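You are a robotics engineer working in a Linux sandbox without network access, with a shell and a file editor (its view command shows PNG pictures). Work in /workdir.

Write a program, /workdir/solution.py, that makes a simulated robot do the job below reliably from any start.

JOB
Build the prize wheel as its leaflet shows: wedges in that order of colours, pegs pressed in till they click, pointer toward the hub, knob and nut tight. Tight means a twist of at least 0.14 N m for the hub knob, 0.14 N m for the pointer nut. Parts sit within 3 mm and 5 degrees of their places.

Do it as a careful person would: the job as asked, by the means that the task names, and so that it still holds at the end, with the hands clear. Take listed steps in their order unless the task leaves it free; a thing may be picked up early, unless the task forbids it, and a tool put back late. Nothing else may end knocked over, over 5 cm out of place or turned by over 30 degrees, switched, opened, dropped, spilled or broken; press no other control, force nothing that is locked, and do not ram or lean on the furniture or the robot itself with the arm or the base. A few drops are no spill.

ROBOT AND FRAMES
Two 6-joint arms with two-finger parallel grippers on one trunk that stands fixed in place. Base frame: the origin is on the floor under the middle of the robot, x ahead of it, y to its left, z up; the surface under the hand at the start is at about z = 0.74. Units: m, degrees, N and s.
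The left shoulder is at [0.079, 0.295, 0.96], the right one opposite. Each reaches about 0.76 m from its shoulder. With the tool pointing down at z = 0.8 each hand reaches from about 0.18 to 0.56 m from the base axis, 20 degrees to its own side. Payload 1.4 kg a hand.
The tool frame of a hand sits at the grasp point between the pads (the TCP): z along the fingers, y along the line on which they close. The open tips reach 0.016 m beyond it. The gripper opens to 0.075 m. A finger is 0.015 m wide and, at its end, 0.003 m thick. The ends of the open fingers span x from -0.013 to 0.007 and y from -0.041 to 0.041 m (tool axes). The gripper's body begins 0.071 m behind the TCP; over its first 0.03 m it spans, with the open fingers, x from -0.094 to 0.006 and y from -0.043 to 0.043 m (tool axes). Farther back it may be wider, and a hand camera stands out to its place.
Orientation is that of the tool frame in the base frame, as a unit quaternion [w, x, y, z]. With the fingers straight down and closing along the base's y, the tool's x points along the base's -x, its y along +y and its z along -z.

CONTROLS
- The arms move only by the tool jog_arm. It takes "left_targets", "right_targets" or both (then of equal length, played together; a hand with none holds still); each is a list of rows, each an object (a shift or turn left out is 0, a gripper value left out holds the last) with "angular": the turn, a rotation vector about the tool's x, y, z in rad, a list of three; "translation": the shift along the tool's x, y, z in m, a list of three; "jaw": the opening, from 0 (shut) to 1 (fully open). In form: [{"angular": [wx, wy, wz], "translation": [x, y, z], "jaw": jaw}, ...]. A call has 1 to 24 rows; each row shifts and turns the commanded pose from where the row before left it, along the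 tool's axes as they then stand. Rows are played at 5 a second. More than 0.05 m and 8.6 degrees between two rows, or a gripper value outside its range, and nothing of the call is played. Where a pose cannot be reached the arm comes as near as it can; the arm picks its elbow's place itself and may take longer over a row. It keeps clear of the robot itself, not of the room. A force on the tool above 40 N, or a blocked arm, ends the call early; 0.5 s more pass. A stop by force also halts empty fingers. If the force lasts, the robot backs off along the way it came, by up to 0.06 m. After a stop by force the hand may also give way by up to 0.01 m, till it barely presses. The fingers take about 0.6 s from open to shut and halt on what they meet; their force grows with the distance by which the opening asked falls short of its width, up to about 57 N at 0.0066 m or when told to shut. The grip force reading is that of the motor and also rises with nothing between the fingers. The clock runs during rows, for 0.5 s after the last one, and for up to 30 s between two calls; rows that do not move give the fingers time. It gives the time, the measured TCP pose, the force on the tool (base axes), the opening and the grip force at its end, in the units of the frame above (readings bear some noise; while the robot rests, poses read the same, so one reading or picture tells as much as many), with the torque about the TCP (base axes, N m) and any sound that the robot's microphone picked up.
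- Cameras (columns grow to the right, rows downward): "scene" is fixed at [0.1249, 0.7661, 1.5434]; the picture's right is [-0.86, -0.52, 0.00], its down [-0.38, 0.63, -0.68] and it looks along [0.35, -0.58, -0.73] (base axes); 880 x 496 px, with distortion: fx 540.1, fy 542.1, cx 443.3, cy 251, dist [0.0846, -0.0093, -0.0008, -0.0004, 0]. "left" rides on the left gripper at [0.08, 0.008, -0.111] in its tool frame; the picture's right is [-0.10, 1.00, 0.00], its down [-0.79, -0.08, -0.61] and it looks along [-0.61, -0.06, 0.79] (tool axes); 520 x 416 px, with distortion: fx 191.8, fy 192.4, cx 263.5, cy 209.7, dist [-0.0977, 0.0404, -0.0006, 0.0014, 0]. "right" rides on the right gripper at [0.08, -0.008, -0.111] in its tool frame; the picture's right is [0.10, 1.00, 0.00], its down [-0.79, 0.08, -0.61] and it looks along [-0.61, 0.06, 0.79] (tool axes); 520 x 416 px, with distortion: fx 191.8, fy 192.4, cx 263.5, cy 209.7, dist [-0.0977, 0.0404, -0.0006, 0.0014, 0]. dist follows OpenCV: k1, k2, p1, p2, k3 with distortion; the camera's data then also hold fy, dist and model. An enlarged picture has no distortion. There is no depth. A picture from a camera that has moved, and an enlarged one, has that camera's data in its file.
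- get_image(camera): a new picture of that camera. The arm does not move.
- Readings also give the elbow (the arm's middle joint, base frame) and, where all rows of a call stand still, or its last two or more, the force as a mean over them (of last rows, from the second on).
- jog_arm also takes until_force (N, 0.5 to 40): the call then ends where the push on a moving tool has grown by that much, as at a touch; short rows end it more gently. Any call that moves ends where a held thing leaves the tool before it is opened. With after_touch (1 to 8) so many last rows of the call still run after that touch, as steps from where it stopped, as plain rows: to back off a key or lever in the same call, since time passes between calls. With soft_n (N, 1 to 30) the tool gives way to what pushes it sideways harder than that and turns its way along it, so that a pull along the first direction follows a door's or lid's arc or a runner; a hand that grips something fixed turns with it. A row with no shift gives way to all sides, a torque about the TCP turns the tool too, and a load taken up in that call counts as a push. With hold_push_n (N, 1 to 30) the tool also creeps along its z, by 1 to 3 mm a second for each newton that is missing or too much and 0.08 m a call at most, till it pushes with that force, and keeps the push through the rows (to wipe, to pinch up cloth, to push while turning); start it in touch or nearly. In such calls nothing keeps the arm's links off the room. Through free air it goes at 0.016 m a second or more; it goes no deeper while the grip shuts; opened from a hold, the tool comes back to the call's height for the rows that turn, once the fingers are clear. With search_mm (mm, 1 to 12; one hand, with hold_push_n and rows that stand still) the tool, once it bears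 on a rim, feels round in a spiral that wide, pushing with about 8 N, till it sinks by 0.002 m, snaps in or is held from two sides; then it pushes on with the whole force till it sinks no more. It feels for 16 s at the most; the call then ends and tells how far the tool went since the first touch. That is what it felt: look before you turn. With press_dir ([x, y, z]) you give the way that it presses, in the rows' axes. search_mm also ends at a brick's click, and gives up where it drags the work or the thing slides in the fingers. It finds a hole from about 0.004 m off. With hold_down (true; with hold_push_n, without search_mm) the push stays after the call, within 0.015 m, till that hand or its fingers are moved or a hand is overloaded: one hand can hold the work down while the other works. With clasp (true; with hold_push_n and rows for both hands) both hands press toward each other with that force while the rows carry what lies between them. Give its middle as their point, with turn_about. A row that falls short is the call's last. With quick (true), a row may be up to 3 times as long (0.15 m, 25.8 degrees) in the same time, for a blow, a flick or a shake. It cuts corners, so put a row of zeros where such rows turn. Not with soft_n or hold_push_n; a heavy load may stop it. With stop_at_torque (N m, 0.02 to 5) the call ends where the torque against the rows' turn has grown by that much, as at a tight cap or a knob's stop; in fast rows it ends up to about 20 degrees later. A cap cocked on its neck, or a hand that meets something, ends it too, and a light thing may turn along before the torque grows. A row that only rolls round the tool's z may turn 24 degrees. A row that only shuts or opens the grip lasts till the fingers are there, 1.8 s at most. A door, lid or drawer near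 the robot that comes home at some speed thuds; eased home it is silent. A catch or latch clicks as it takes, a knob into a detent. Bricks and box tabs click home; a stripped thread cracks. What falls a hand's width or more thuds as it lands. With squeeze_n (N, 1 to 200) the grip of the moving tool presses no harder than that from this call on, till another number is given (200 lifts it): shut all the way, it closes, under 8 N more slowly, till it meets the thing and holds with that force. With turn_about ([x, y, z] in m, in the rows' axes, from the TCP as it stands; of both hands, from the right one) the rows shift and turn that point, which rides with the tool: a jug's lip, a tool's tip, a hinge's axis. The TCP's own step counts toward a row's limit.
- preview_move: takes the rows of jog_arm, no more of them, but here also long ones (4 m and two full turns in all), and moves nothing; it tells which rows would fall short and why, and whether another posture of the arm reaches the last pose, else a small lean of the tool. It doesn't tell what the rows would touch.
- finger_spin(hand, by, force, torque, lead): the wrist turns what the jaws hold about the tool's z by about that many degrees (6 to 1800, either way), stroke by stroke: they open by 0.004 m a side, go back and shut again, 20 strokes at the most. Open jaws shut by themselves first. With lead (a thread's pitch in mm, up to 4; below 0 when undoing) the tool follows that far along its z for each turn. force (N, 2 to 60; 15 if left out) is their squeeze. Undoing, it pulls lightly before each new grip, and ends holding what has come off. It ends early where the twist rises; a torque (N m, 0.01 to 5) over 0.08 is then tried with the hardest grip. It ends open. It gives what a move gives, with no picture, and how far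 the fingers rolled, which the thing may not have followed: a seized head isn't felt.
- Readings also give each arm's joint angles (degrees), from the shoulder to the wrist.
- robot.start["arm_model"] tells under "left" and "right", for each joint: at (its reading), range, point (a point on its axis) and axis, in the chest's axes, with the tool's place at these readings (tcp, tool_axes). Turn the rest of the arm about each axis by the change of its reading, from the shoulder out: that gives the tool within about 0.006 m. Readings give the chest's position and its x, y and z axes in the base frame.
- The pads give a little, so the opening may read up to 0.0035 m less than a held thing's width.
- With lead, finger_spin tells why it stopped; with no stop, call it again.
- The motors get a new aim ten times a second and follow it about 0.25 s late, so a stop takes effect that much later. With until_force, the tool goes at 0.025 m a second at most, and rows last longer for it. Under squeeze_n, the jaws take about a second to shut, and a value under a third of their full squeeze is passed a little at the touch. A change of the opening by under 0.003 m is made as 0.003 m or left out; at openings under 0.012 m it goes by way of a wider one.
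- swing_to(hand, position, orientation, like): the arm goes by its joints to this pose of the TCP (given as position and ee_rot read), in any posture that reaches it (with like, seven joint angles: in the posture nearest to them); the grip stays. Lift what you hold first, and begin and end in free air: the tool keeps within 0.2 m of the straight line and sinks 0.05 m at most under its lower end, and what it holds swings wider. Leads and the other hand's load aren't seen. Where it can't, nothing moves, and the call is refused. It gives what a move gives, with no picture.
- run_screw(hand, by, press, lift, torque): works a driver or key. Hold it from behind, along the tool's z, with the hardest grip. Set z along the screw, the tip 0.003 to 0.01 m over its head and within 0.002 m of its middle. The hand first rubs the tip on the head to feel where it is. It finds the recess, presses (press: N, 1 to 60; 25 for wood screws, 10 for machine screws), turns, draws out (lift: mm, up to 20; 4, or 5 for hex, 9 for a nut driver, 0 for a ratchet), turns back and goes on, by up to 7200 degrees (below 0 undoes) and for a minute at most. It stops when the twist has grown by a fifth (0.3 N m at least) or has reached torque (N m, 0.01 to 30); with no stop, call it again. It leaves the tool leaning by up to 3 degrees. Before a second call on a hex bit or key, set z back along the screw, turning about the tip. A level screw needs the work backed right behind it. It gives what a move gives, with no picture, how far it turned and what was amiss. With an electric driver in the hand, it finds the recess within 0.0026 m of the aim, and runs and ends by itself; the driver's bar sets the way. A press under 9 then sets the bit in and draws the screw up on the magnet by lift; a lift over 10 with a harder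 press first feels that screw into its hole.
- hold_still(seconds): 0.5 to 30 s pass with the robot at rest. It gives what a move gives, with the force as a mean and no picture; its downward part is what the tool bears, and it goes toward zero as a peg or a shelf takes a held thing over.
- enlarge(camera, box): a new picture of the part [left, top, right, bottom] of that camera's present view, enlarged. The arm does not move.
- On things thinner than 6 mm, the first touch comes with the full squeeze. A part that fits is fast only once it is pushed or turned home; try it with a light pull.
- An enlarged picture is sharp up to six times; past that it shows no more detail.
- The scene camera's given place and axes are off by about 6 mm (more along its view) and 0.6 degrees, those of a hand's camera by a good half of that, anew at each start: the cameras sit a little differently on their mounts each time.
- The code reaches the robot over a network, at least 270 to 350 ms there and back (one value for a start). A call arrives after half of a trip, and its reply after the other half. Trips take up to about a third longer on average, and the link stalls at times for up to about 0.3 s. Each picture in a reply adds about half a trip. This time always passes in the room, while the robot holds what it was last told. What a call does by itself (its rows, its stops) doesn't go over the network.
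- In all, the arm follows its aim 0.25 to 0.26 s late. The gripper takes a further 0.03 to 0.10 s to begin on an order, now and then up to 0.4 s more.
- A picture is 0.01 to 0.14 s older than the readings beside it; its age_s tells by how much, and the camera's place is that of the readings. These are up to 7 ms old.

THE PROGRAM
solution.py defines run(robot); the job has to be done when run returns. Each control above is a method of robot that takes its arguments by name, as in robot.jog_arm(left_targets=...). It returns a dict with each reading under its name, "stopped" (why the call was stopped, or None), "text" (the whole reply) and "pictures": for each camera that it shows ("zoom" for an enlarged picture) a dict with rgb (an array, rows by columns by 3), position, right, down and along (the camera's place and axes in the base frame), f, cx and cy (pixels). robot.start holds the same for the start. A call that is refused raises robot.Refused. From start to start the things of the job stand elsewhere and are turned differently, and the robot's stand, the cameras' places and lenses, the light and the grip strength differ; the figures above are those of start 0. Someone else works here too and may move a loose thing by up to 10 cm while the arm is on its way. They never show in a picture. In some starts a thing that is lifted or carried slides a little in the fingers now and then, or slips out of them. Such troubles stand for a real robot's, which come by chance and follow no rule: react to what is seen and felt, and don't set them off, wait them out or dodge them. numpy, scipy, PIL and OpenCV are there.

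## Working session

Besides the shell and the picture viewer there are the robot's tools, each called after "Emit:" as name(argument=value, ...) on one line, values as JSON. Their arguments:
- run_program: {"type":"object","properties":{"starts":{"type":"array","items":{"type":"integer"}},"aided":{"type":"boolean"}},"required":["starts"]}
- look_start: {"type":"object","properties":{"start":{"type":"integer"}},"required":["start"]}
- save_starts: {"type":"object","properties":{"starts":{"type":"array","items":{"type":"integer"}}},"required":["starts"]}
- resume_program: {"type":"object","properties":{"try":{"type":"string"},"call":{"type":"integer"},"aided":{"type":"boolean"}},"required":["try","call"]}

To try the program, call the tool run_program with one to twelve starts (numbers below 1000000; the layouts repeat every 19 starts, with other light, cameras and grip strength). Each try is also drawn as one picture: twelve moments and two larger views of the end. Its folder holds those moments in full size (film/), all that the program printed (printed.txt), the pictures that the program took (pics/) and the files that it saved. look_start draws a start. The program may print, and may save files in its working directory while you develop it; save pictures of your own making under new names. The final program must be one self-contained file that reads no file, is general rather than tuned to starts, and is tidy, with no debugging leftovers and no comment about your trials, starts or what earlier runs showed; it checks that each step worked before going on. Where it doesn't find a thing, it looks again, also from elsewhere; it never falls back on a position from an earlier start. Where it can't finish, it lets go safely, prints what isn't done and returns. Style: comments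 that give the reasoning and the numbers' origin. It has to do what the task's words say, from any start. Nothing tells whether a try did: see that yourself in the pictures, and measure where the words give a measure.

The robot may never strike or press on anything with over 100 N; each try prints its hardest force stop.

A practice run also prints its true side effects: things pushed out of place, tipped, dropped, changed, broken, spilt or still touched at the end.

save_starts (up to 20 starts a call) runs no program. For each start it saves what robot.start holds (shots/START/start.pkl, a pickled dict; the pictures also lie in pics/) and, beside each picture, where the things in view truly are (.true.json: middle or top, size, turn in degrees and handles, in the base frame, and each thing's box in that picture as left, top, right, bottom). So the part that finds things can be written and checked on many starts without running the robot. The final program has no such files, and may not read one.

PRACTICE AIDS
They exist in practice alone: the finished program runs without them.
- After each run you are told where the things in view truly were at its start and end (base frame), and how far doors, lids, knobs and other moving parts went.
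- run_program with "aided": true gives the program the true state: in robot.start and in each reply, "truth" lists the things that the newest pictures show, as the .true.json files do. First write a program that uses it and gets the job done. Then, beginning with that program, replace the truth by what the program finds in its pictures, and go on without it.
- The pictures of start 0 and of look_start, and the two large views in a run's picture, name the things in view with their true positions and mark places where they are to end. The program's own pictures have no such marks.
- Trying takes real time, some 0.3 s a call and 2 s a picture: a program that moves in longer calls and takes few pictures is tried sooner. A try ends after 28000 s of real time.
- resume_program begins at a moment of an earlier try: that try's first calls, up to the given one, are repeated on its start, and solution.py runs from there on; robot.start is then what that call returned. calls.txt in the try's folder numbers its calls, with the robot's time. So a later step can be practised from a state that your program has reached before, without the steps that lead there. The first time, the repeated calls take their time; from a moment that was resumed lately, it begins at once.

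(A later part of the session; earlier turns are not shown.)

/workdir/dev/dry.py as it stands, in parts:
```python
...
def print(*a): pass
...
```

Emit:
run_program(starts=[301,303,312,313,314,315,316,317,318,319,320,321], aided=false)

```text
start 301: the program ran to its end; ended at 3322 s after 1426 calls; force stops 0; side effects: none; picture: runs/071_start301/film.png
truly, at the start (base frame, m): wheel stand middle [0.617, 0.069, 0.79], turned -90.0 degrees; thrust bearing middle [0.477, 0.081, 0.746], turned 140.0 degrees; wheel disc middle [0.61, 0.321, 0.756], turned -85.0 degrees; prize wedge middle [0.655, -0.11, 0.746], turned 167.0 degrees; prize wedge middle [0.397, -0.245, 0.746], turned -95.0 degrees; prize wedge middle [0.513, -0.21, 0.746], turned 17.0 degrees; prize wedge middle [0.436, -0.117, 0.746], turned -179.0 degrees; prize wedge middle [0.654, -0.211, 0.746], turned 91.0 degrees; prize wedge middle [0.525, -0.1, 0.746], turned 178.0 degrees; hub collar middle [0.591, -0.142, 0.745], turned -111.0 degrees; pointer post middle [0.592, -0.097, 0.77], turned 70.0 degrees; pointer middle [0.399, 0.086, 0.745], turned 36.0 degrees; wheel peg middle [0.466, 0.456, 0.747], turned -10.0 degrees; wheel peg middle [0.484, 0.387, 0.747], turned 40.0 degrees; wheel peg middle [0.453, 0.267, 0.747], turned 133.0 degrees; wheel peg middle [0.361, 0.422, 0.747], turned 45.0 degrees
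truly, at the end (base frame, m): wheel stand middle [0.417, -0.057, 0.79], turned -86.0 degrees; thrust bearing middle [0.415, -0.032, 0.767], turned 99.0 degrees; wheel disc middle [0.415, -0.032, 0.789], turned -87.0 degrees; prize wedge middle [0.418, -0.086, 0.791], turned -87.0 degrees; prize wedge middle [0.464, -0.056, 0.791], turned -27.0 degrees; prize wedge middle [0.461, -0.002, 0.791], turned 33.0 degrees; prize wedge middle [0.412, 0.024, 0.791], turned 93.0 degrees; prize wedge middle [0.366, -0.007, 0.791], turned 153.0 degrees; prize wedge middle [0.37, -0.062, 0.791], turned -147.0 degrees; hub collar middle [0.415, -0.032, 0.81], turned -156.0 degrees; pointer post middle [0.422, -0.133, 0.791], turned 41.0 degrees; pointer middle [0.421, -0.113, 0.826], turned -87.0 degrees; wheel peg middle [0.363, -0.066, 0.795], turned 176.0 degrees; wheel peg middle [0.419, -0.093, 0.795], turned 149.0 degrees; wheel peg middle [0.467, 0.002, 0.795], turned 126.0 degrees; wheel peg middle [0.36, -0.004, 0.795], turned 175.0 degrees
Mishap: the bearing is not where it was.
Mishap: the red wedge is not where it was.
The prize wheel is built.

start 303: the program ran to its end; ended at 3621 s after 1558 calls; force stops 0; side effects: none; picture: runs/071_start303/film.png
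truly, at the start (base frame, m): wheel stand middle [0.614, 0.007, 0.79], turned -91.0 degrees; thrust bearing middle [0.509, 0.302, 0.746], turned 119.0 degrees; wheel disc middle [0.692, 0.263, 0.756], turned -146.0 degrees; prize wedge middle [0.678, -0.156, 0.746], turned -170.0 degrees; prize wedge middle [0.469, -0.271, 0.746], turned 173.0 degrees; prize wedge middle [0.602, -0.263, 0.746], turned 73.0 degrees; prize wedge middle [0.441, -0.131, 0.746], turned -109.0 degrees; prize wedge middle [0.691, -0.262, 0.746], turned 179.0 degrees; prize wedge middle [0.548, -0.168, 0.746], turned -166.0 degrees; hub collar middle [0.495, 0.05, 0.745], turned -3.0 degrees; pointer post middle [0.62, -0.194, 0.77], turned -9.0 degrees; pointer middle [0.539, 0.234, 0.745], turned -94.0 degrees; wheel peg middle [0.496, 0.376, 0.747], turned 39.0 degrees; wheel peg middle [0.489, 0.105, 0.747], turned -52.0 degrees; wheel peg middle [0.505, -0.028, 0.747], turned -158.0 degrees; wheel peg middle [0.413, 0.076, 0.747], turned 165.0 degrees
truly, at the end (base frame, m): wheel stand middle [0.458, -0.101, 0.79], turned -89.0 degrees; thrust bearing middle [0.458, -0.074, 0.767], turned 105.0 degrees; wheel disc middle [0.458, -0.074, 0.789], turned -91.0 degrees; prize wedge middle [0.456, -0.129, 0.791], turned -91.0 degrees; prize wedge middle [0.504, -0.103, 0.791], turned -31.0 degrees; prize wedge middle [0.506, -0.048, 0.791], turned 29.0 degrees; prize wedge middle [0.459, -0.02, 0.791], turned 89.0 degrees; prize wedge middle [0.411, -0.046, 0.791], turned 149.0 degrees; prize wedge middle [0.41, -0.101, 0.791], turned -151.0 degrees; hub collar middle [0.458, -0.074, 0.81], turned -34.0 degrees; pointer post middle [0.458, -0.177, 0.791], turned 7.0 degrees; pointer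 middle [0.458, -0.157, 0.826], turned -90.0 degrees; wheel peg middle [0.459, -0.012, 0.795], turned -165.0 degrees; wheel peg middle [0.512, -0.045, 0.795], turned 30.0 degrees; wheel peg middle [0.51, -0.107, 0.795], turned -120.0 degrees; wheel peg middle [0.403, -0.104, 0.795], turned 160.0 degrees
Mishap: the blue wedge is not where it was.
Mishap: the right arm was stopped at 1092 s: stopped in row 5 (right hand): the held thing left the tool; the commanded pose is now the measured one.
The prize wheel is built.

start 312: the program ran to its end; ended at 3390 s after 1463 calls; force stops 0; side effects: none; picture: runs/071_start312/film.png
truly, at the start (base frame, m): wheel stand middle [0.63, -0.036, 0.79], turned -89.0 degrees; thrust bearing middle [0.416, -0.073, 0.746], turned 168.0 degrees; wheel disc middle [0.66, 0.227, 0.756], turned 127.0 degrees; prize wedge middle [0.715, -0.208, 0.746], turned 176.0 degrees; prize wedge middle [0.468, -0.297, 0.746], turned 176.0 degrees; prize wedge middle [0.559, -0.347, 0.746], turned -41.0 degrees; prize wedge middle [0.445, -0.18, 0.746], turned -178.0 degrees; prize wedge middle [0.667, -0.34, 0.746], turned -173.0 degrees; prize wedge middle [0.575, -0.23, 0.746], turned 17.0 degrees; hub collar middle [0.524, -0.13, 0.745], turned -5.0 degrees; pointer post middle [0.507, 0.312, 0.77], turned 154.0 degrees; pointer middle [0.485, 0.015, 0.745], turned -15.0 degrees; wheel peg middle [0.544, 0.434, 0.747], turned -171.0 degrees; wheel peg middle [0.507, 0.067, 0.747], turned 170.0 degrees; wheel peg middle [0.479, -0.078, 0.747], turned -164.0 degrees; wheel peg middle [0.478, 0.356, 0.747], turned 72.0 degrees
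truly, at the end (base frame, m): wheel stand middle [0.465, -0.142, 0.79], turned -83.0 degrees; thrust bearing middle [0.462, -0.116, 0.767], turned 176.0 degrees; wheel disc middle [0.462, -0.116, 0.789], turned 156.0 degrees; prize wedge middle [0.467, -0.17, 0.791], turned -84.0 degrees; prize wedge middle [0.511, -0.138, 0.791], turned -24.0 degrees; prize wedge middle [0.506, -0.083, 0.791], turned 36.0 degrees; prize wedge middle [0.455, -0.062, 0.791], turned 96.0 degrees; prize wedge middle [0.412, -0.094, 0.791], turned 156.0 degrees; prize wedge middle [0.417, -0.149, 0.791], turned -143.0 degrees; hub collar middle [0.462, -0.116, 0.81], turned 17.0 degrees; pointer post middle [0.474, -0.217, 0.791], turned 115.0 degrees; pointer middle [0.471, -0.198, 0.826], turned -84.0 degrees; wheel peg middle [0.512, -0.08, 0.795], turned 158.0 degrees; wheel peg middle [0.518, -0.141, 0.795], turned -53.0 degrees; wheel peg middle [0.468, -0.178, 0.795], turned -105.0 degrees; wheel peg middle [0.455, -0.054, 0.795], turned 106.0 degrees
The prize wheel is built.

start 313: the program ran to its end; ended at 3476 s after 1523 calls; force stops 0; side effects: none; picture: runs/071_start313/film.png
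truly, at the start (base frame, m): wheel stand middle [0.64, -0.081, 0.79], turned -90.0 degrees; thrust bearing middle [0.737, -0.155, 0.746], turned 175.0 degrees; wheel disc middle [0.691, 0.161, 0.756], turned 62.0 degrees; prize wedge middle [0.666, -0.261, 0.746], turned -170.0 degrees; prize wedge middle [0.474, -0.348, 0.746], turned 4.0 degrees; prize wedge middle [0.583, -0.374, 0.746], turned 165.0 degrees; prize wedge middle [0.489, -0.23, 0.746], turned 58.0 degrees; prize wedge middle [0.677, -0.386, 0.746], turned 179.0 degrees; prize wedge middle [0.581, -0.258, 0.746], turned -179.0 degrees; hub collar middle [0.408, -0.219, 0.745], turned 104.0 degrees; pointer post middle [0.437, -0.075, 0.77], turned 151.0 degrees; pointer middle [0.519, 0.091, 0.745], turned -94.0 degrees; wheel peg middle [0.424, 0.283, 0.747], turned 160.0 degrees; wheel peg middle [0.495, -0.076, 0.747], turned -67.0 degrees; wheel peg middle [0.489, 0.216, 0.747], turned 24.0 degrees; wheel peg middle [0.533, 0.176, 0.747], turned 152.0 degrees
truly, at the end (base frame, m): wheel stand middle [0.466, -0.145, 0.79], turned -91.0 degrees; wheel disc middle [0.466, -0.119, 0.789], turned -92.0 degrees; prize wedge middle [0.464, -0.173, 0.791], turned -92.0 degrees; prize wedge middle [0.513, -0.148, 0.791], turned -32.0 degrees; prize wedge middle [0.515, -0.093, 0.791], turned 28.0 degrees; prize wedge middle [0.468, -0.064, 0.791], turned 88.0 degrees; prize wedge middle [0.42, -0.09, 0.791], turned 148.0 degrees; prize wedge middle [0.418, -0.145, 0.791], turned -152.0 degrees; hub collar middle [0.466, -0.119, 0.81], turned 134.0 degrees; pointer post middle [0.465, -0.221, 0.791], turned 177.0 degrees; pointer middle [0.465, -0.201, 0.826], turned -92.0 degrees; wheel peg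 middle [0.521, -0.09, 0.795], turned -29.0 degrees; wheel peg middle [0.464, -0.181, 0.795], turned 62.0 degrees; wheel peg middle [0.412, -0.148, 0.795], turned 165.0 degrees; wheel peg middle [0.519, -0.152, 0.795], turned -92.0 degrees; wheel peg middle [0.468, -0.057, 0.795], turned 50.0 degrees
The prize wheel is built.

start 314: the program ran to its end; ended at 2888 s after 1284 calls; force stops 0; side effects: none; picture: runs/071_start314/film.png
truly, at the start (base frame, m): wheel stand middle [0.629, 0.036, 0.79], turned -95.0 degrees; thrust bearing middle [0.372, -0.001, 0.746], turned -28.0 degrees; wheel disc middle [0.617, 0.313, 0.756], turned -88.0 degrees; prize wedge middle [0.634, -0.192, 0.746], turned -95.0 degrees; prize wedge middle [0.407, -0.257, 0.746], turned -165.0 degrees; prize wedge middle [0.556, -0.306, 0.746], turned 18.0 degrees; prize wedge middle [0.449, -0.053, 0.746], turned -24.0 degrees; prize wedge middle [0.652, -0.285, 0.746], turned -26.0 degrees; prize wedge middle [0.448, -0.153, 0.746], turned -76.0 degrees; hub collar middle [0.519, -0.031, 0.745], turned -157.0 degrees; pointer post middle [0.501, 0.284, 0.77], turned 72.0 degrees; pointer middle [0.473, 0.454, 0.745], turned 23.0 degrees; wheel peg middle [0.435, 0.017, 0.747], turned 89.0 degrees; wheel peg middle [0.455, 0.303, 0.747], turned 23.0 degrees; wheel peg middle [0.498, 0.236, 0.747], turned 163.0 degrees; wheel peg middle [0.401, 0.404, 0.747], turned 125.0 degrees
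truly, at the end (base frame, m): wheel stand middle [0.416, -0.01, 0.79], turned -92.0 degrees; thrust bearing middle [0.416, 0.016, 0.767], turned -41.0 degrees; wheel disc middle [0.417, 0.017, 0.789], turned -92.0 degrees; prize wedge middle [0.414, -0.038, 0.791], turned -92.0 degrees; prize wedge middle [0.463, -0.013, 0.791], turned -32.0 degrees; prize wedge middle [0.465, 0.042, 0.791], turned 28.0 degrees; prize wedge middle [0.419, 0.072, 0.791], turned 88.0 degrees; prize wedge middle [0.37, 0.046, 0.791], turned 148.0 degrees; prize wedge middle [0.368, -0.009, 0.791], turned -152.0 degrees; hub collar middle [0.417, 0.017, 0.81], turned -127.0 degrees; pointer post middle [0.413, -0.086, 0.791], turned 28.0 degrees; pointer middle [0.414, -0.066, 0.826], turned -93.0 degrees; wheel peg middle [0.419, 0.079, 0.795], turned 173.0 degrees; wheel peg middle [0.362, -0.012, 0.795], turned 173.0 degrees; wheel peg middle [0.364, 0.05, 0.795], turned 86.0 degrees; wheel peg middle [0.414, -0.045, 0.795], turned 154.0 degrees
The prize wheel is built.

start 315: the program ran to its end; ended at 3543 s after 1543 calls; force stops 0; side effects: none; picture: runs/071_start315/film.png
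truly, at the start (base frame, m): wheel stand middle [0.54, 0.019, 0.79], turned -90.0 degrees; thrust bearing middle [0.358, -0.038, 0.746], turned 42.0 degrees; wheel disc middle [0.605, 0.283, 0.756], turned -118.0 degrees; prize wedge middle [0.565, -0.156, 0.746], turned 86.0 degrees; prize wedge middle [0.368, -0.253, 0.746], turned -89.0 degrees; prize wedge middle [0.462, -0.273, 0.746], turned 87.0 degrees; prize wedge middle [0.362, -0.162, 0.746], turned 28.0 degrees; prize wedge middle [0.61, -0.287, 0.746], turned -93.0 degrees; prize wedge middle [0.471, -0.183, 0.746], turned 158.0 degrees; hub collar middle [0.38, 0.031, 0.745], turned 137.0 degrees; pointer post middle [0.629, -0.01, 0.77], turned 79.0 degrees; pointer middle [0.375, 0.458, 0.745], turned 75.0 degrees; wheel peg middle [0.432, 0.128, 0.747], turned -177.0 degrees; wheel peg middle [0.376, 0.122, 0.762], turned -78.0 degrees; wheel peg middle [0.661, 0.125, 0.747], turned -97.0 degrees; wheel peg middle [0.415, -0.05, 0.747], turned -125.0 degrees
truly, at the end (base frame, m): wheel stand middle [0.38, -0.086, 0.79], turned -89.0 degrees; thrust bearing middle [0.38, -0.061, 0.767], turned 13.0 degrees; wheel disc middle [0.379, -0.06, 0.789], turned -149.0 degrees; prize wedge middle [0.38, -0.115, 0.791], turned -89.0 degrees; prize wedge middle [0.427, -0.087, 0.791], turned -29.0 degrees; prize wedge middle [0.426, -0.032, 0.791], turned 31.0 degrees; prize wedge middle [0.378, -0.006, 0.791], turned 91.0 degrees; prize wedge middle [0.332, -0.034, 0.791], turned 151.0 degrees; prize wedge middle [0.333, -0.089, 0.791], turned -149.0 degrees; hub collar middle [0.379, -0.06, 0.81], turned 109.0 degrees; pointer post middle [0.381, -0.163, 0.791], turned 93.0 degrees; pointer middle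 [0.38, -0.142, 0.826], turned -91.0 degrees; wheel peg middle [0.432, -0.028, 0.795], turned 141.0 degrees; wheel peg middle [0.325, -0.03, 0.795], turned -48.0 degrees; wheel peg middle [0.381, -0.122, 0.795], turned -53.0 degrees; wheel peg middle [0.326, -0.092, 0.795], turned -70.0 degrees
Mishap: the nut is not where it was.
Mishap: the peg 4 does not go in.
Mishap: the right arm was stopped at 1982 s: out of reach.
The prize wheel is built.

start 316: the program ran to its end; ended at 3059 s after 1368 calls; force stops 0; side effects: none; picture: runs/071_start316/film.png
truly, at the start (base frame, m): wheel stand middle [0.541, -0.02, 0.79], turned -84.0 degrees; thrust bearing middle [0.309, -0.269, 0.746], turned 50.0 degrees; wheel disc middle [0.514, 0.2, 0.756], turned -160.0 degrees; prize wedge middle [0.579, -0.185, 0.746], turned 44.0 degrees; prize wedge middle [0.377, -0.32, 0.746], turned 177.0 degrees; prize wedge middle [0.49, -0.346, 0.746], turned 67.0 degrees; prize wedge middle [0.41, -0.154, 0.746], turned -177.0 degrees; prize wedge middle [0.589, -0.299, 0.746], turned 179.0 degrees; prize wedge middle [0.471, -0.245, 0.746], turned 96.0 degrees; hub collar middle [0.354, -0.013, 0.745], turned -143.0 degrees; pointer post middle [0.66, 0.163, 0.77], turned 171.0 degrees; pointer middle [0.423, 0.401, 0.745], turned -18.0 degrees; wheel peg middle [0.39, 0.337, 0.747], turned 97.0 degrees; wheel peg middle [0.42, 0.256, 0.747], turned 148.0 degrees; wheel peg middle [0.321, 0.235, 0.747], turned 44.0 degrees; wheel peg middle [0.432, -0.015, 0.747], turned -129.0 degrees
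truly, at the end (base frame, m): wheel stand middle [0.4, -0.092, 0.79], turned -82.0 degrees; wheel disc middle [0.397, -0.066, 0.789], turned -142.0 degrees; prize wedge middle [0.404, -0.12, 0.791], turned -82.0 degrees; prize wedge middle [0.447, -0.086, 0.791], turned -22.0 degrees; prize wedge middle [0.44, -0.032, 0.791], turned 38.0 degrees; prize wedge middle [0.389, -0.011, 0.791], turned 97.0 degrees; prize wedge middle [0.346, -0.045, 0.791], turned 158.0 degrees; prize wedge middle [0.353, -0.099, 0.791], turned -142.0 degrees; hub collar middle [0.397, -0.066, 0.81], turned -164.0 degrees; pointer post middle [0.411, -0.167, 0.791], turned 136.0 degrees; pointer middle [0.408, -0.147, 0.826], turned -82.0 degrees; wheel peg middle [0.388, -0.004, 0.795], turned 167.0 degrees; wheel peg middle [0.446, -0.028, 0.795], turned -33.0 degrees; wheel peg middle [0.405, -0.127, 0.795], turned 167.0 degrees; wheel peg middle [0.339, -0.042, 0.795], turned -85.0 degrees; wheel peg middle [0.454, -0.089, 0.795], turned -135.0 degrees
Mishap: the peg 3 is not where it was.
The prize wheel is built.

start 317: the program ran to its end; ended at 2973 s after 1323 calls; force stops 0; side effects: none; picture: runs/071_start317/film.png
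truly, at the start (base frame, m): wheel stand middle [0.575, 0.033, 0.79], turned -81.0 degrees; thrust bearing middle [0.301, 0.241, 0.746], turned -14.0 degrees; wheel disc middle [0.556, 0.354, 0.756], turned 21.0 degrees; prize wedge middle [0.576, -0.137, 0.746], turned -179.0 degrees; prize wedge middle [0.327, -0.256, 0.746], turned 28.0 degrees; prize wedge middle [0.451, -0.274, 0.746], turned -77.0 degrees; prize wedge middle [0.383, -0.126, 0.746], turned 179.0 degrees; prize wedge middle [0.557, -0.255, 0.746], turned -21.0 degrees; prize wedge middle [0.474, -0.133, 0.746], turned 127.0 degrees; hub collar middle [0.391, 0.05, 0.745], turned 166.0 degrees; pointer post middle [0.406, 0.258, 0.77], turned 133.0 degrees; pointer middle [0.446, 0.145, 0.745], turned -9.0 degrees; wheel peg middle [0.396, 0.357, 0.747], turned 93.0 degrees; wheel peg middle [0.397, 0.438, 0.747], turned 133.0 degrees; wheel peg middle [0.375, 0.391, 0.747], turned 83.0 degrees; wheel peg middle [0.306, 0.161, 0.747], turned -126.0 degrees
truly, at the end (base frame, m): wheel stand middle [0.418, 0.011, 0.79], turned -80.0 degrees; wheel disc middle [0.413, 0.036, 0.789], turned 160.0 degrees; prize wedge middle [0.422, -0.018, 0.791], turned -80.0 degrees; prize wedge middle [0.464, 0.018, 0.791], turned -20.0 degrees; prize wedge middle [0.455, 0.071, 0.791], turned 40.0 degrees; prize wedge middle [0.404, 0.09, 0.791], turned 100.0 degrees; prize wedge middle [0.362, 0.055, 0.791], turned 160.0 degrees; prize wedge middle [0.371, 0.001, 0.791], turned -140.0 degrees; hub collar middle [0.413, 0.036, 0.81], turned 160.0 degrees; pointer post middle [0.43, -0.065, 0.791], turned 84.0 degrees; pointer middle [0.427, -0.045, 0.826], turned -81.0 degrees; wheel peg middle [0.366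, -0.004, 0.795], turned -73.0 degrees; wheel peg middle [0.424, -0.025, 0.795], turned 21.0 degrees; wheel peg middle [0.461, 0.076, 0.795], turned 35.0 degrees; wheel peg middle [0.355, 0.058, 0.795], turned 55.0 degrees; wheel peg middle [0.471, 0.015, 0.795], turned -96.0 degrees
Mishap: the knob is not where it was.
The prize wheel is built.

start 318: the program ran to its end; ended at 3260 s after 1403 calls; force stops 0; side effects: none; picture: runs/071_start318/film.png
truly, at the start (base frame, m): wheel stand middle [0.6, 0.119, 0.79], turned -88.0 degrees; thrust bearing middle [0.415, 0.029, 0.746], turned -84.0 degrees; wheel disc middle [0.64, 0.411, 0.756], turned 62.0 degrees; prize wedge middle [0.631, -0.087, 0.746], turned -150.0 degrees; prize wedge middle [0.414, -0.188, 0.746], turned 164.0 degrees; prize wedge middle [0.521, -0.178, 0.746], turned -173.0 degrees; prize wedge middle [0.438, -0.063, 0.746], turned -173.0 degrees; prize wedge middle [0.61, -0.192, 0.746], turned -80.0 degrees; prize wedge middle [0.543, -0.045, 0.746], turned -180.0 degrees; hub collar middle [0.452, 0.214, 0.745], turned -108.0 degrees; pointer post middle [0.432, 0.143, 0.77], turned -76.0 degrees; pointer middle [0.448, 0.575, 0.745], turned 93.0 degrees; wheel peg middle [0.592, 0.256, 0.747], turned -149.0 degrees; wheel peg middle [0.493, 0.152, 0.747], turned 145.0 degrees; wheel peg middle [0.469, 0.32, 0.747], turned -134.0 degrees; wheel peg middle [0.371, 0.494, 0.747], turned 101.0 degrees
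truly, at the end (base frame, m): wheel stand middle [0.415, 0.101, 0.79], turned -93.0 degrees; thrust bearing middle [0.417, 0.128, 0.767], turned -125.0 degrees; wheel disc middle [0.417, 0.127, 0.789], turned -154.0 degrees; prize wedge middle [0.413, 0.073, 0.791], turned -94.0 degrees; prize wedge middle [0.462, 0.097, 0.791], turned -34.0 degrees; prize wedge middle [0.466, 0.151, 0.791], turned 26.0 degrees; prize wedge middle [0.42, 0.182, 0.791], turned 86.0 degrees; prize wedge middle [0.371, 0.158, 0.791], turned 146.0 degrees; prize wedge middle [0.367, 0.103, 0.791], turned -153.0 degrees; hub collar middle [0.417, 0.127, 0.81], turned -140.0 degrees; pointer post middle [0.411, 0.025, 0.791], turned -136.0 degrees; pointer middle [0.412, 0.045, 0.826], turned -94.0 degrees; wheel peg middle [0.361, 0.1, 0.795], turned -6.0 degrees; wheel peg middle [0.421, 0.189, 0.795], turned -17.0 degrees; wheel peg middle [0.365, 0.162, 0.795], turned 35.0 degrees; wheel peg middle [0.412, 0.066, 0.795], turned 7.0 degrees
The prize wheel is built.

start 319: the program ran to its end; ended at 3113 s after 1391 calls; force stops 0; side effects: none; picture: runs/071_start319/film.png
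truly, at the start (base frame, m): wheel stand middle [0.54, -0.031, 0.79], turned -90.0 degrees; thrust bearing middle [0.439, 0.289, 0.746], turned 142.0 degrees; wheel disc middle [0.575, 0.18, 0.756], turned -86.0 degrees; prize wedge middle [0.582, -0.201, 0.746], turned 78.0 degrees; prize wedge middle [0.388, -0.306, 0.746], turned 34.0 degrees; prize wedge middle [0.489, -0.321, 0.746], turned -179.0 degrees; prize wedge middle [0.384, -0.188, 0.746], turned -165.0 degrees; prize wedge middle [0.581, -0.309, 0.746], turned 114.0 degrees; prize wedge middle [0.484, -0.213, 0.746], turned 11.0 degrees; hub collar middle [0.395, -0.008, 0.745], turned -114.0 degrees; pointer post middle [0.437, 0.087, 0.77], turned -29.0 degrees; pointer middle [0.44, 0.221, 0.745], turned 3.0 degrees; wheel peg middle [0.401, 0.136, 0.747], turned 107.0 degrees; wheel peg middle [0.571, 0.34, 0.747], turned 115.0 degrees; wheel peg middle [0.334, 0.036, 0.747], turned 0.0 degrees; wheel peg middle [0.309, -0.04, 0.747], turned -60.0 degrees
truly, at the end (base frame, m): wheel stand middle [0.443, -0.069, 0.79], turned -77.0 degrees; thrust bearing middle [0.438, -0.044, 0.767], turned 101.0 degrees; wheel disc middle [0.438, -0.043, 0.789], turned -18.0 degrees; prize wedge middle [0.449, -0.097, 0.791], turned -78.0 degrees; prize wedge middle [0.49, -0.06, 0.791], turned -18.0 degrees; prize wedge middle [0.478, -0.007, 0.791], turned 42.0 degrees; prize wedge middle [0.426, 0.01, 0.791], turned 102.0 degrees; prize wedge middle [0.386, -0.027, 0.791], turned 162.0 degrees; prize wedge middle [0.397, -0.08, 0.791], turned -138.0 degrees; hub collar middle [0.438, -0.043, 0.81], turned -87.0 degrees; pointer post middle [0.461, -0.143, 0.791], turned -45.0 degrees; pointer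 middle [0.456, -0.124, 0.826], turned -78.0 degrees; wheel peg middle [0.392, -0.085, 0.795], turned -115.0 degrees; wheel peg middle [0.425, 0.017, 0.795], turned -177.0 degrees; wheel peg middle [0.484, -0.002, 0.795], turned 131.0 degrees; wheel peg middle [0.451, -0.104, 0.795], turned -170.0 degrees
Mishap: the fingers did not close on the peg 6.
The prize wheel is built.

start 320: the program ran to its end; ended at 3295 s after 1408 calls; force stops 0; side effects: none; picture: runs/071_start320/film.png
truly, at the start (base frame, m): wheel stand middle [0.617, 0.069, 0.79], turned -90.0 degrees; thrust bearing middle [0.477, 0.081, 0.746], turned 140.0 degrees; wheel disc middle [0.61, 0.321, 0.756], turned -85.0 degrees; prize wedge middle [0.655, -0.11, 0.746], turned 167.0 degrees; prize wedge middle [0.397, -0.245, 0.746], turned -95.0 degrees; prize wedge middle [0.513, -0.21, 0.746], turned 17.0 degrees; prize wedge middle [0.436, -0.117, 0.746], turned -179.0 degrees; prize wedge middle [0.654, -0.211, 0.746], turned 91.0 degrees; prize wedge middle [0.525, -0.1, 0.746], turned 178.0 degrees; hub collar middle [0.591, -0.142, 0.745], turned -111.0 degrees; pointer post middle [0.592, -0.097, 0.77], turned 70.0 degrees; pointer middle [0.399, 0.086, 0.745], turned 36.0 degrees; wheel peg middle [0.466, 0.456, 0.747], turned -10.0 degrees; wheel peg middle [0.484, 0.387, 0.747], turned 40.0 degrees; wheel peg middle [0.453, 0.267, 0.747], turned 133.0 degrees; wheel peg middle [0.361, 0.422, 0.747], turned 45.0 degrees
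truly, at the end (base frame, m): wheel stand middle [0.421, 0.03, 0.79], turned -86.0 degrees; thrust bearing middle [0.419, 0.055, 0.767], turned -129.0 degrees; wheel disc middle [0.419, 0.056, 0.789], turned -87.0 degrees; prize wedge middle [0.422, 0.001, 0.791], turned -87.0 degrees; prize wedge middle [0.468, 0.031, 0.791], turned -27.0 degrees; prize wedge middle [0.464, 0.086, 0.791], turned 33.0 degrees; prize wedge middle [0.416, 0.11, 0.791], turned 93.0 degrees; prize wedge middle [0.37, 0.08, 0.791], turned 153.0 degrees; prize wedge middle [0.373, 0.026, 0.791], turned -147.0 degrees; hub collar middle [0.419, 0.056, 0.81], turned -139.0 degrees; pointer post middle [0.426, -0.047, 0.791], turned 81.0 degrees; pointer middle [0.425, -0.027, 0.826], turned -88.0 degrees; wheel peg middle [0.367, 0.022, 0.795], turned 173.0 degrees; wheel peg middle [0.471, 0.09, 0.795], turned 150.0 degrees; wheel peg middle [0.415, 0.118, 0.795], turned 113.0 degrees; wheel peg middle [0.423, -0.006, 0.795], turned -177.0 degrees
Mishap: the bearing is not where it was.
The prize wheel is built.

start 321: the program ran to its end; ended at 3239 s after 1410 calls; force stops 0; side effects: none; picture: runs/071_start321/film.png
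truly, at the start (base frame, m): wheel stand middle [0.611, 0.039, 0.79], turned -86.0 degrees; thrust bearing middle [0.374, -0.107, 0.746], turned 113.0 degrees; wheel disc middle [0.621, 0.305, 0.756], turned -114.0 degrees; prize wedge middle [0.617, -0.166, 0.746], turned 15.0 degrees; prize wedge middle [0.385, -0.265, 0.746], turned 138.0 degrees; prize wedge middle [0.496, -0.233, 0.746], turned -98.0 degrees; prize wedge middle [0.488, -0.302, 0.746], turned 92.0 degrees; prize wedge middle [0.655, -0.255, 0.746], turned 88.0 degrees; prize wedge middle [0.525, -0.15, 0.746], turned 178.0 degrees; hub collar middle [0.45, -0.13, 0.745], turned -31.0 degrees; pointer post middle [0.418, 0.047, 0.77], turned 85.0 degrees; pointer middle [0.494, 0.123, 0.745], turned -162.0 degrees; wheel peg middle [0.474, 0.344, 0.747], turned 145.0 degrees; wheel peg middle [0.483, 0.194, 0.747], turned 87.0 degrees; wheel peg middle [0.474, 0.057, 0.747], turned 0.0 degrees; wheel peg middle [0.391, -0.051, 0.747], turned -87.0 degrees
truly, at the end (base frame, m): wheel stand middle [0.414, -0.086, 0.79], turned -86.0 degrees; thrust bearing middle [0.413, -0.06, 0.767], turned 80.0 degrees; wheel disc middle [0.413, -0.06, 0.789], turned 154.0 degrees; prize wedge middle [0.417, -0.115, 0.791], turned -86.0 degrees; prize wedge middle [0.462, -0.084, 0.791], turned -26.0 degrees; prize wedge middle [0.459, -0.03, 0.791], turned 34.0 degrees; prize wedge middle [0.409, -0.006, 0.791], turned 94.0 degrees; prize wedge middle [0.364, -0.036, 0.791], turned 154.0 degrees; prize wedge middle [0.368, -0.091, 0.791], turned -146.0 degrees; hub collar middle [0.413, -0.06, 0.81], turned 34.0 degrees; pointer post middle [0.42, -0.162, 0.791], turned 88.0 degrees; pointer middle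 [0.418, -0.142, 0.826], turned -87.0 degrees; wheel peg middle [0.361, -0.095, 0.795], turned 101.0 degrees; wheel peg middle [0.464, -0.026, 0.795], turned 111.0 degrees; wheel peg middle [0.357, -0.033, 0.795], turned 87.0 degrees; wheel peg middle [0.417, -0.122, 0.795], turned 168.0 degrees
Mishap: the purple wedge is not where it was.
The prize wheel is built.
```

```bash
cd /workdir; cmp solution.py runs/071_start321/solution.py && echo same; python3 - <<'E'
import cv2,numpy as np,glob,os
ims=[]
for d in sorted(glob.glob('runs/071_start*')):
    fs=sorted(glob.glob(d+'/pics/*.png'),key=lambda f:int(os.path.basename(f).split('_')[0]))
    for f in (fs[-6],fs[-1]):
        im=cv2.resize(cv2.imread(f),(330,264),interpolation=cv2.INTER_AREA)
        cv2.putText(im,d[-3:],(4,18),0,.6,(0,0,0),4);cv2.putText(im,d[-3:],(4,18),0,.6,(0,255,255),1); ims.append(im)
cv2.imwrite('/tmp/end.png',np.vstack([np.hstack(ims[i:i+6]) for i in range(0,len(ims),6)]))
E
grep -n -i "start [0-9]\|trial\|earlier run\|debug\|TODO" solution.py | head
```

```text
same
540:    trials = np.linspace(0.1, 7, 60)
542:    nearness = trials[np.argmin([np.bincount(spot, np.minimum(length(
543:        unit(direction[spot] + trial * baseline) - rays), 0.3)) for trial in trials], axis=0)]
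```

View /tmp/end.png

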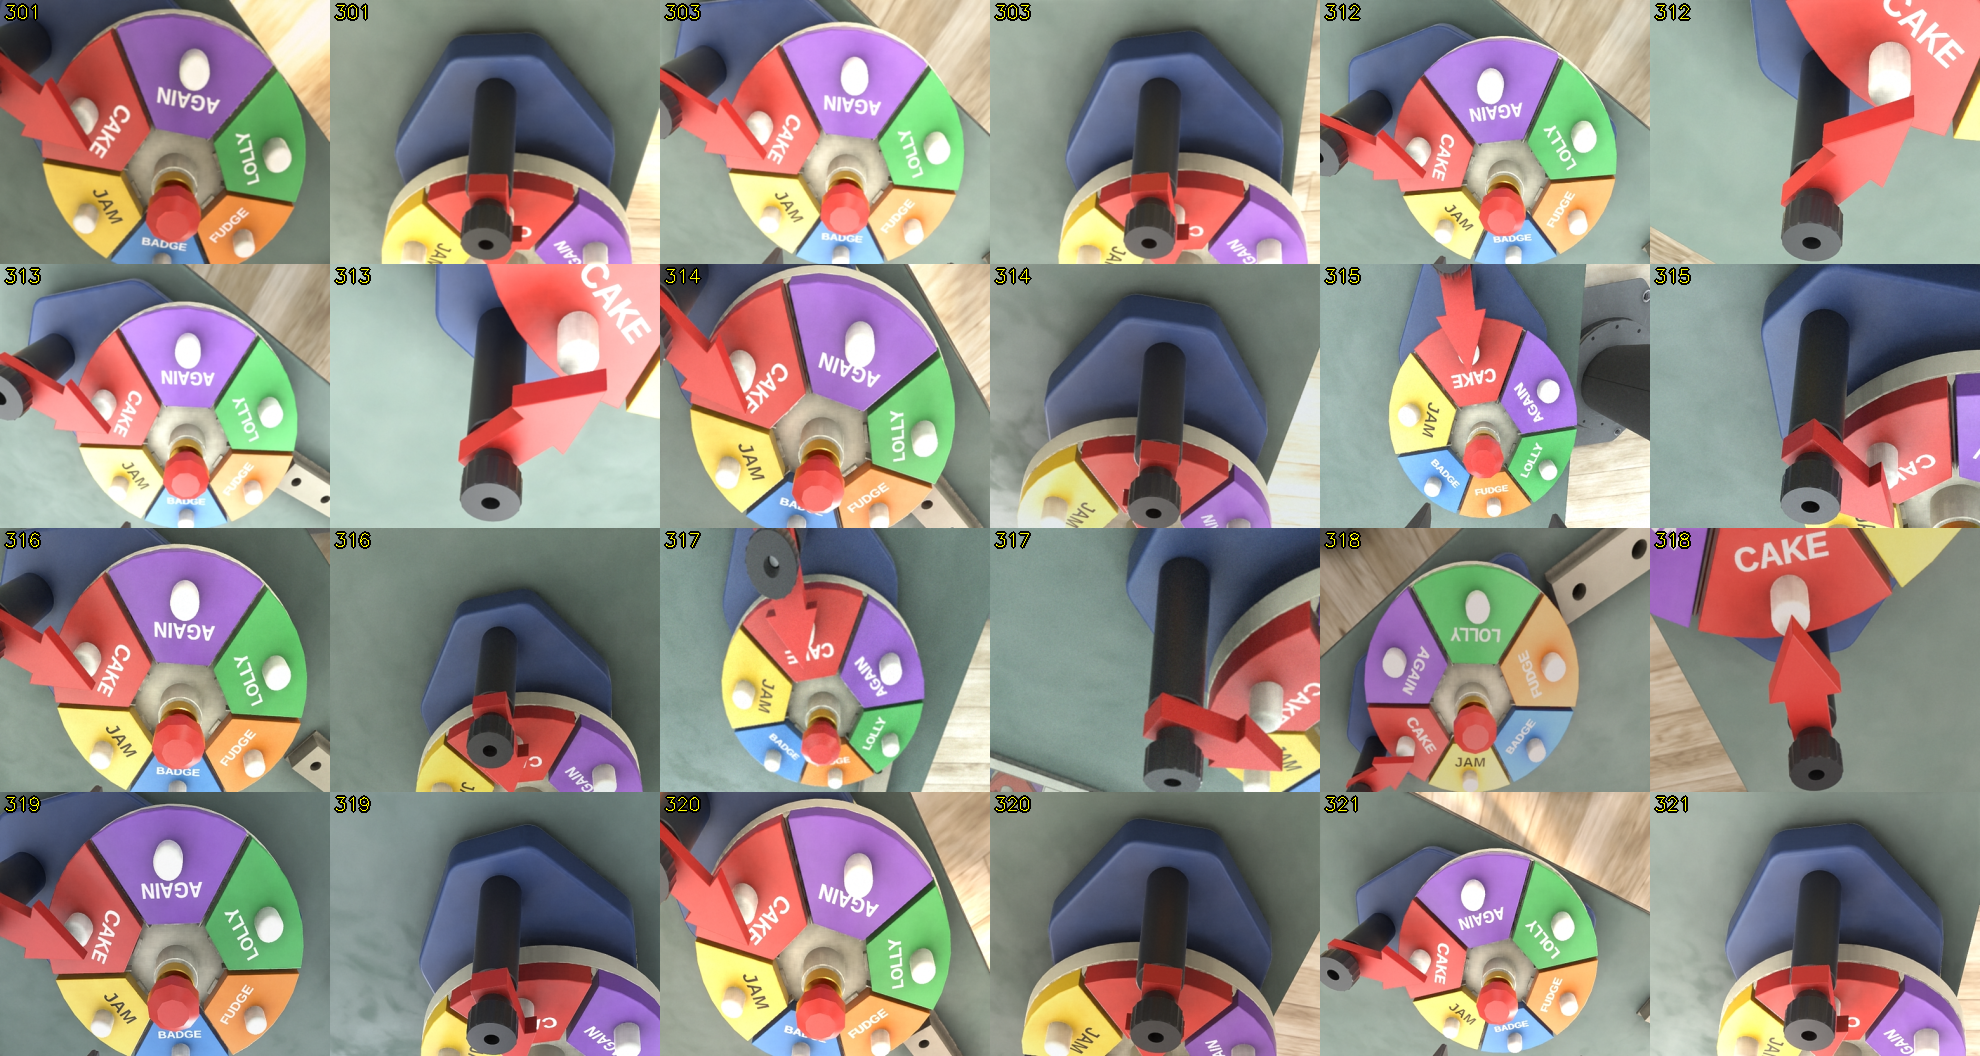

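```bash
cd /workdir && cmp solution.py dev/final_v2.py && echo "same as tested build" && python3 -c "import ast;ast.parse(open('solution.py').read());print('parses')" && wc -l solution.py && grep -nE "open\(|pickle|truth|imwrite|np\.save|np\.load" solution.py | head
```

```text
same as tested build
parses
2591 solution.py
```

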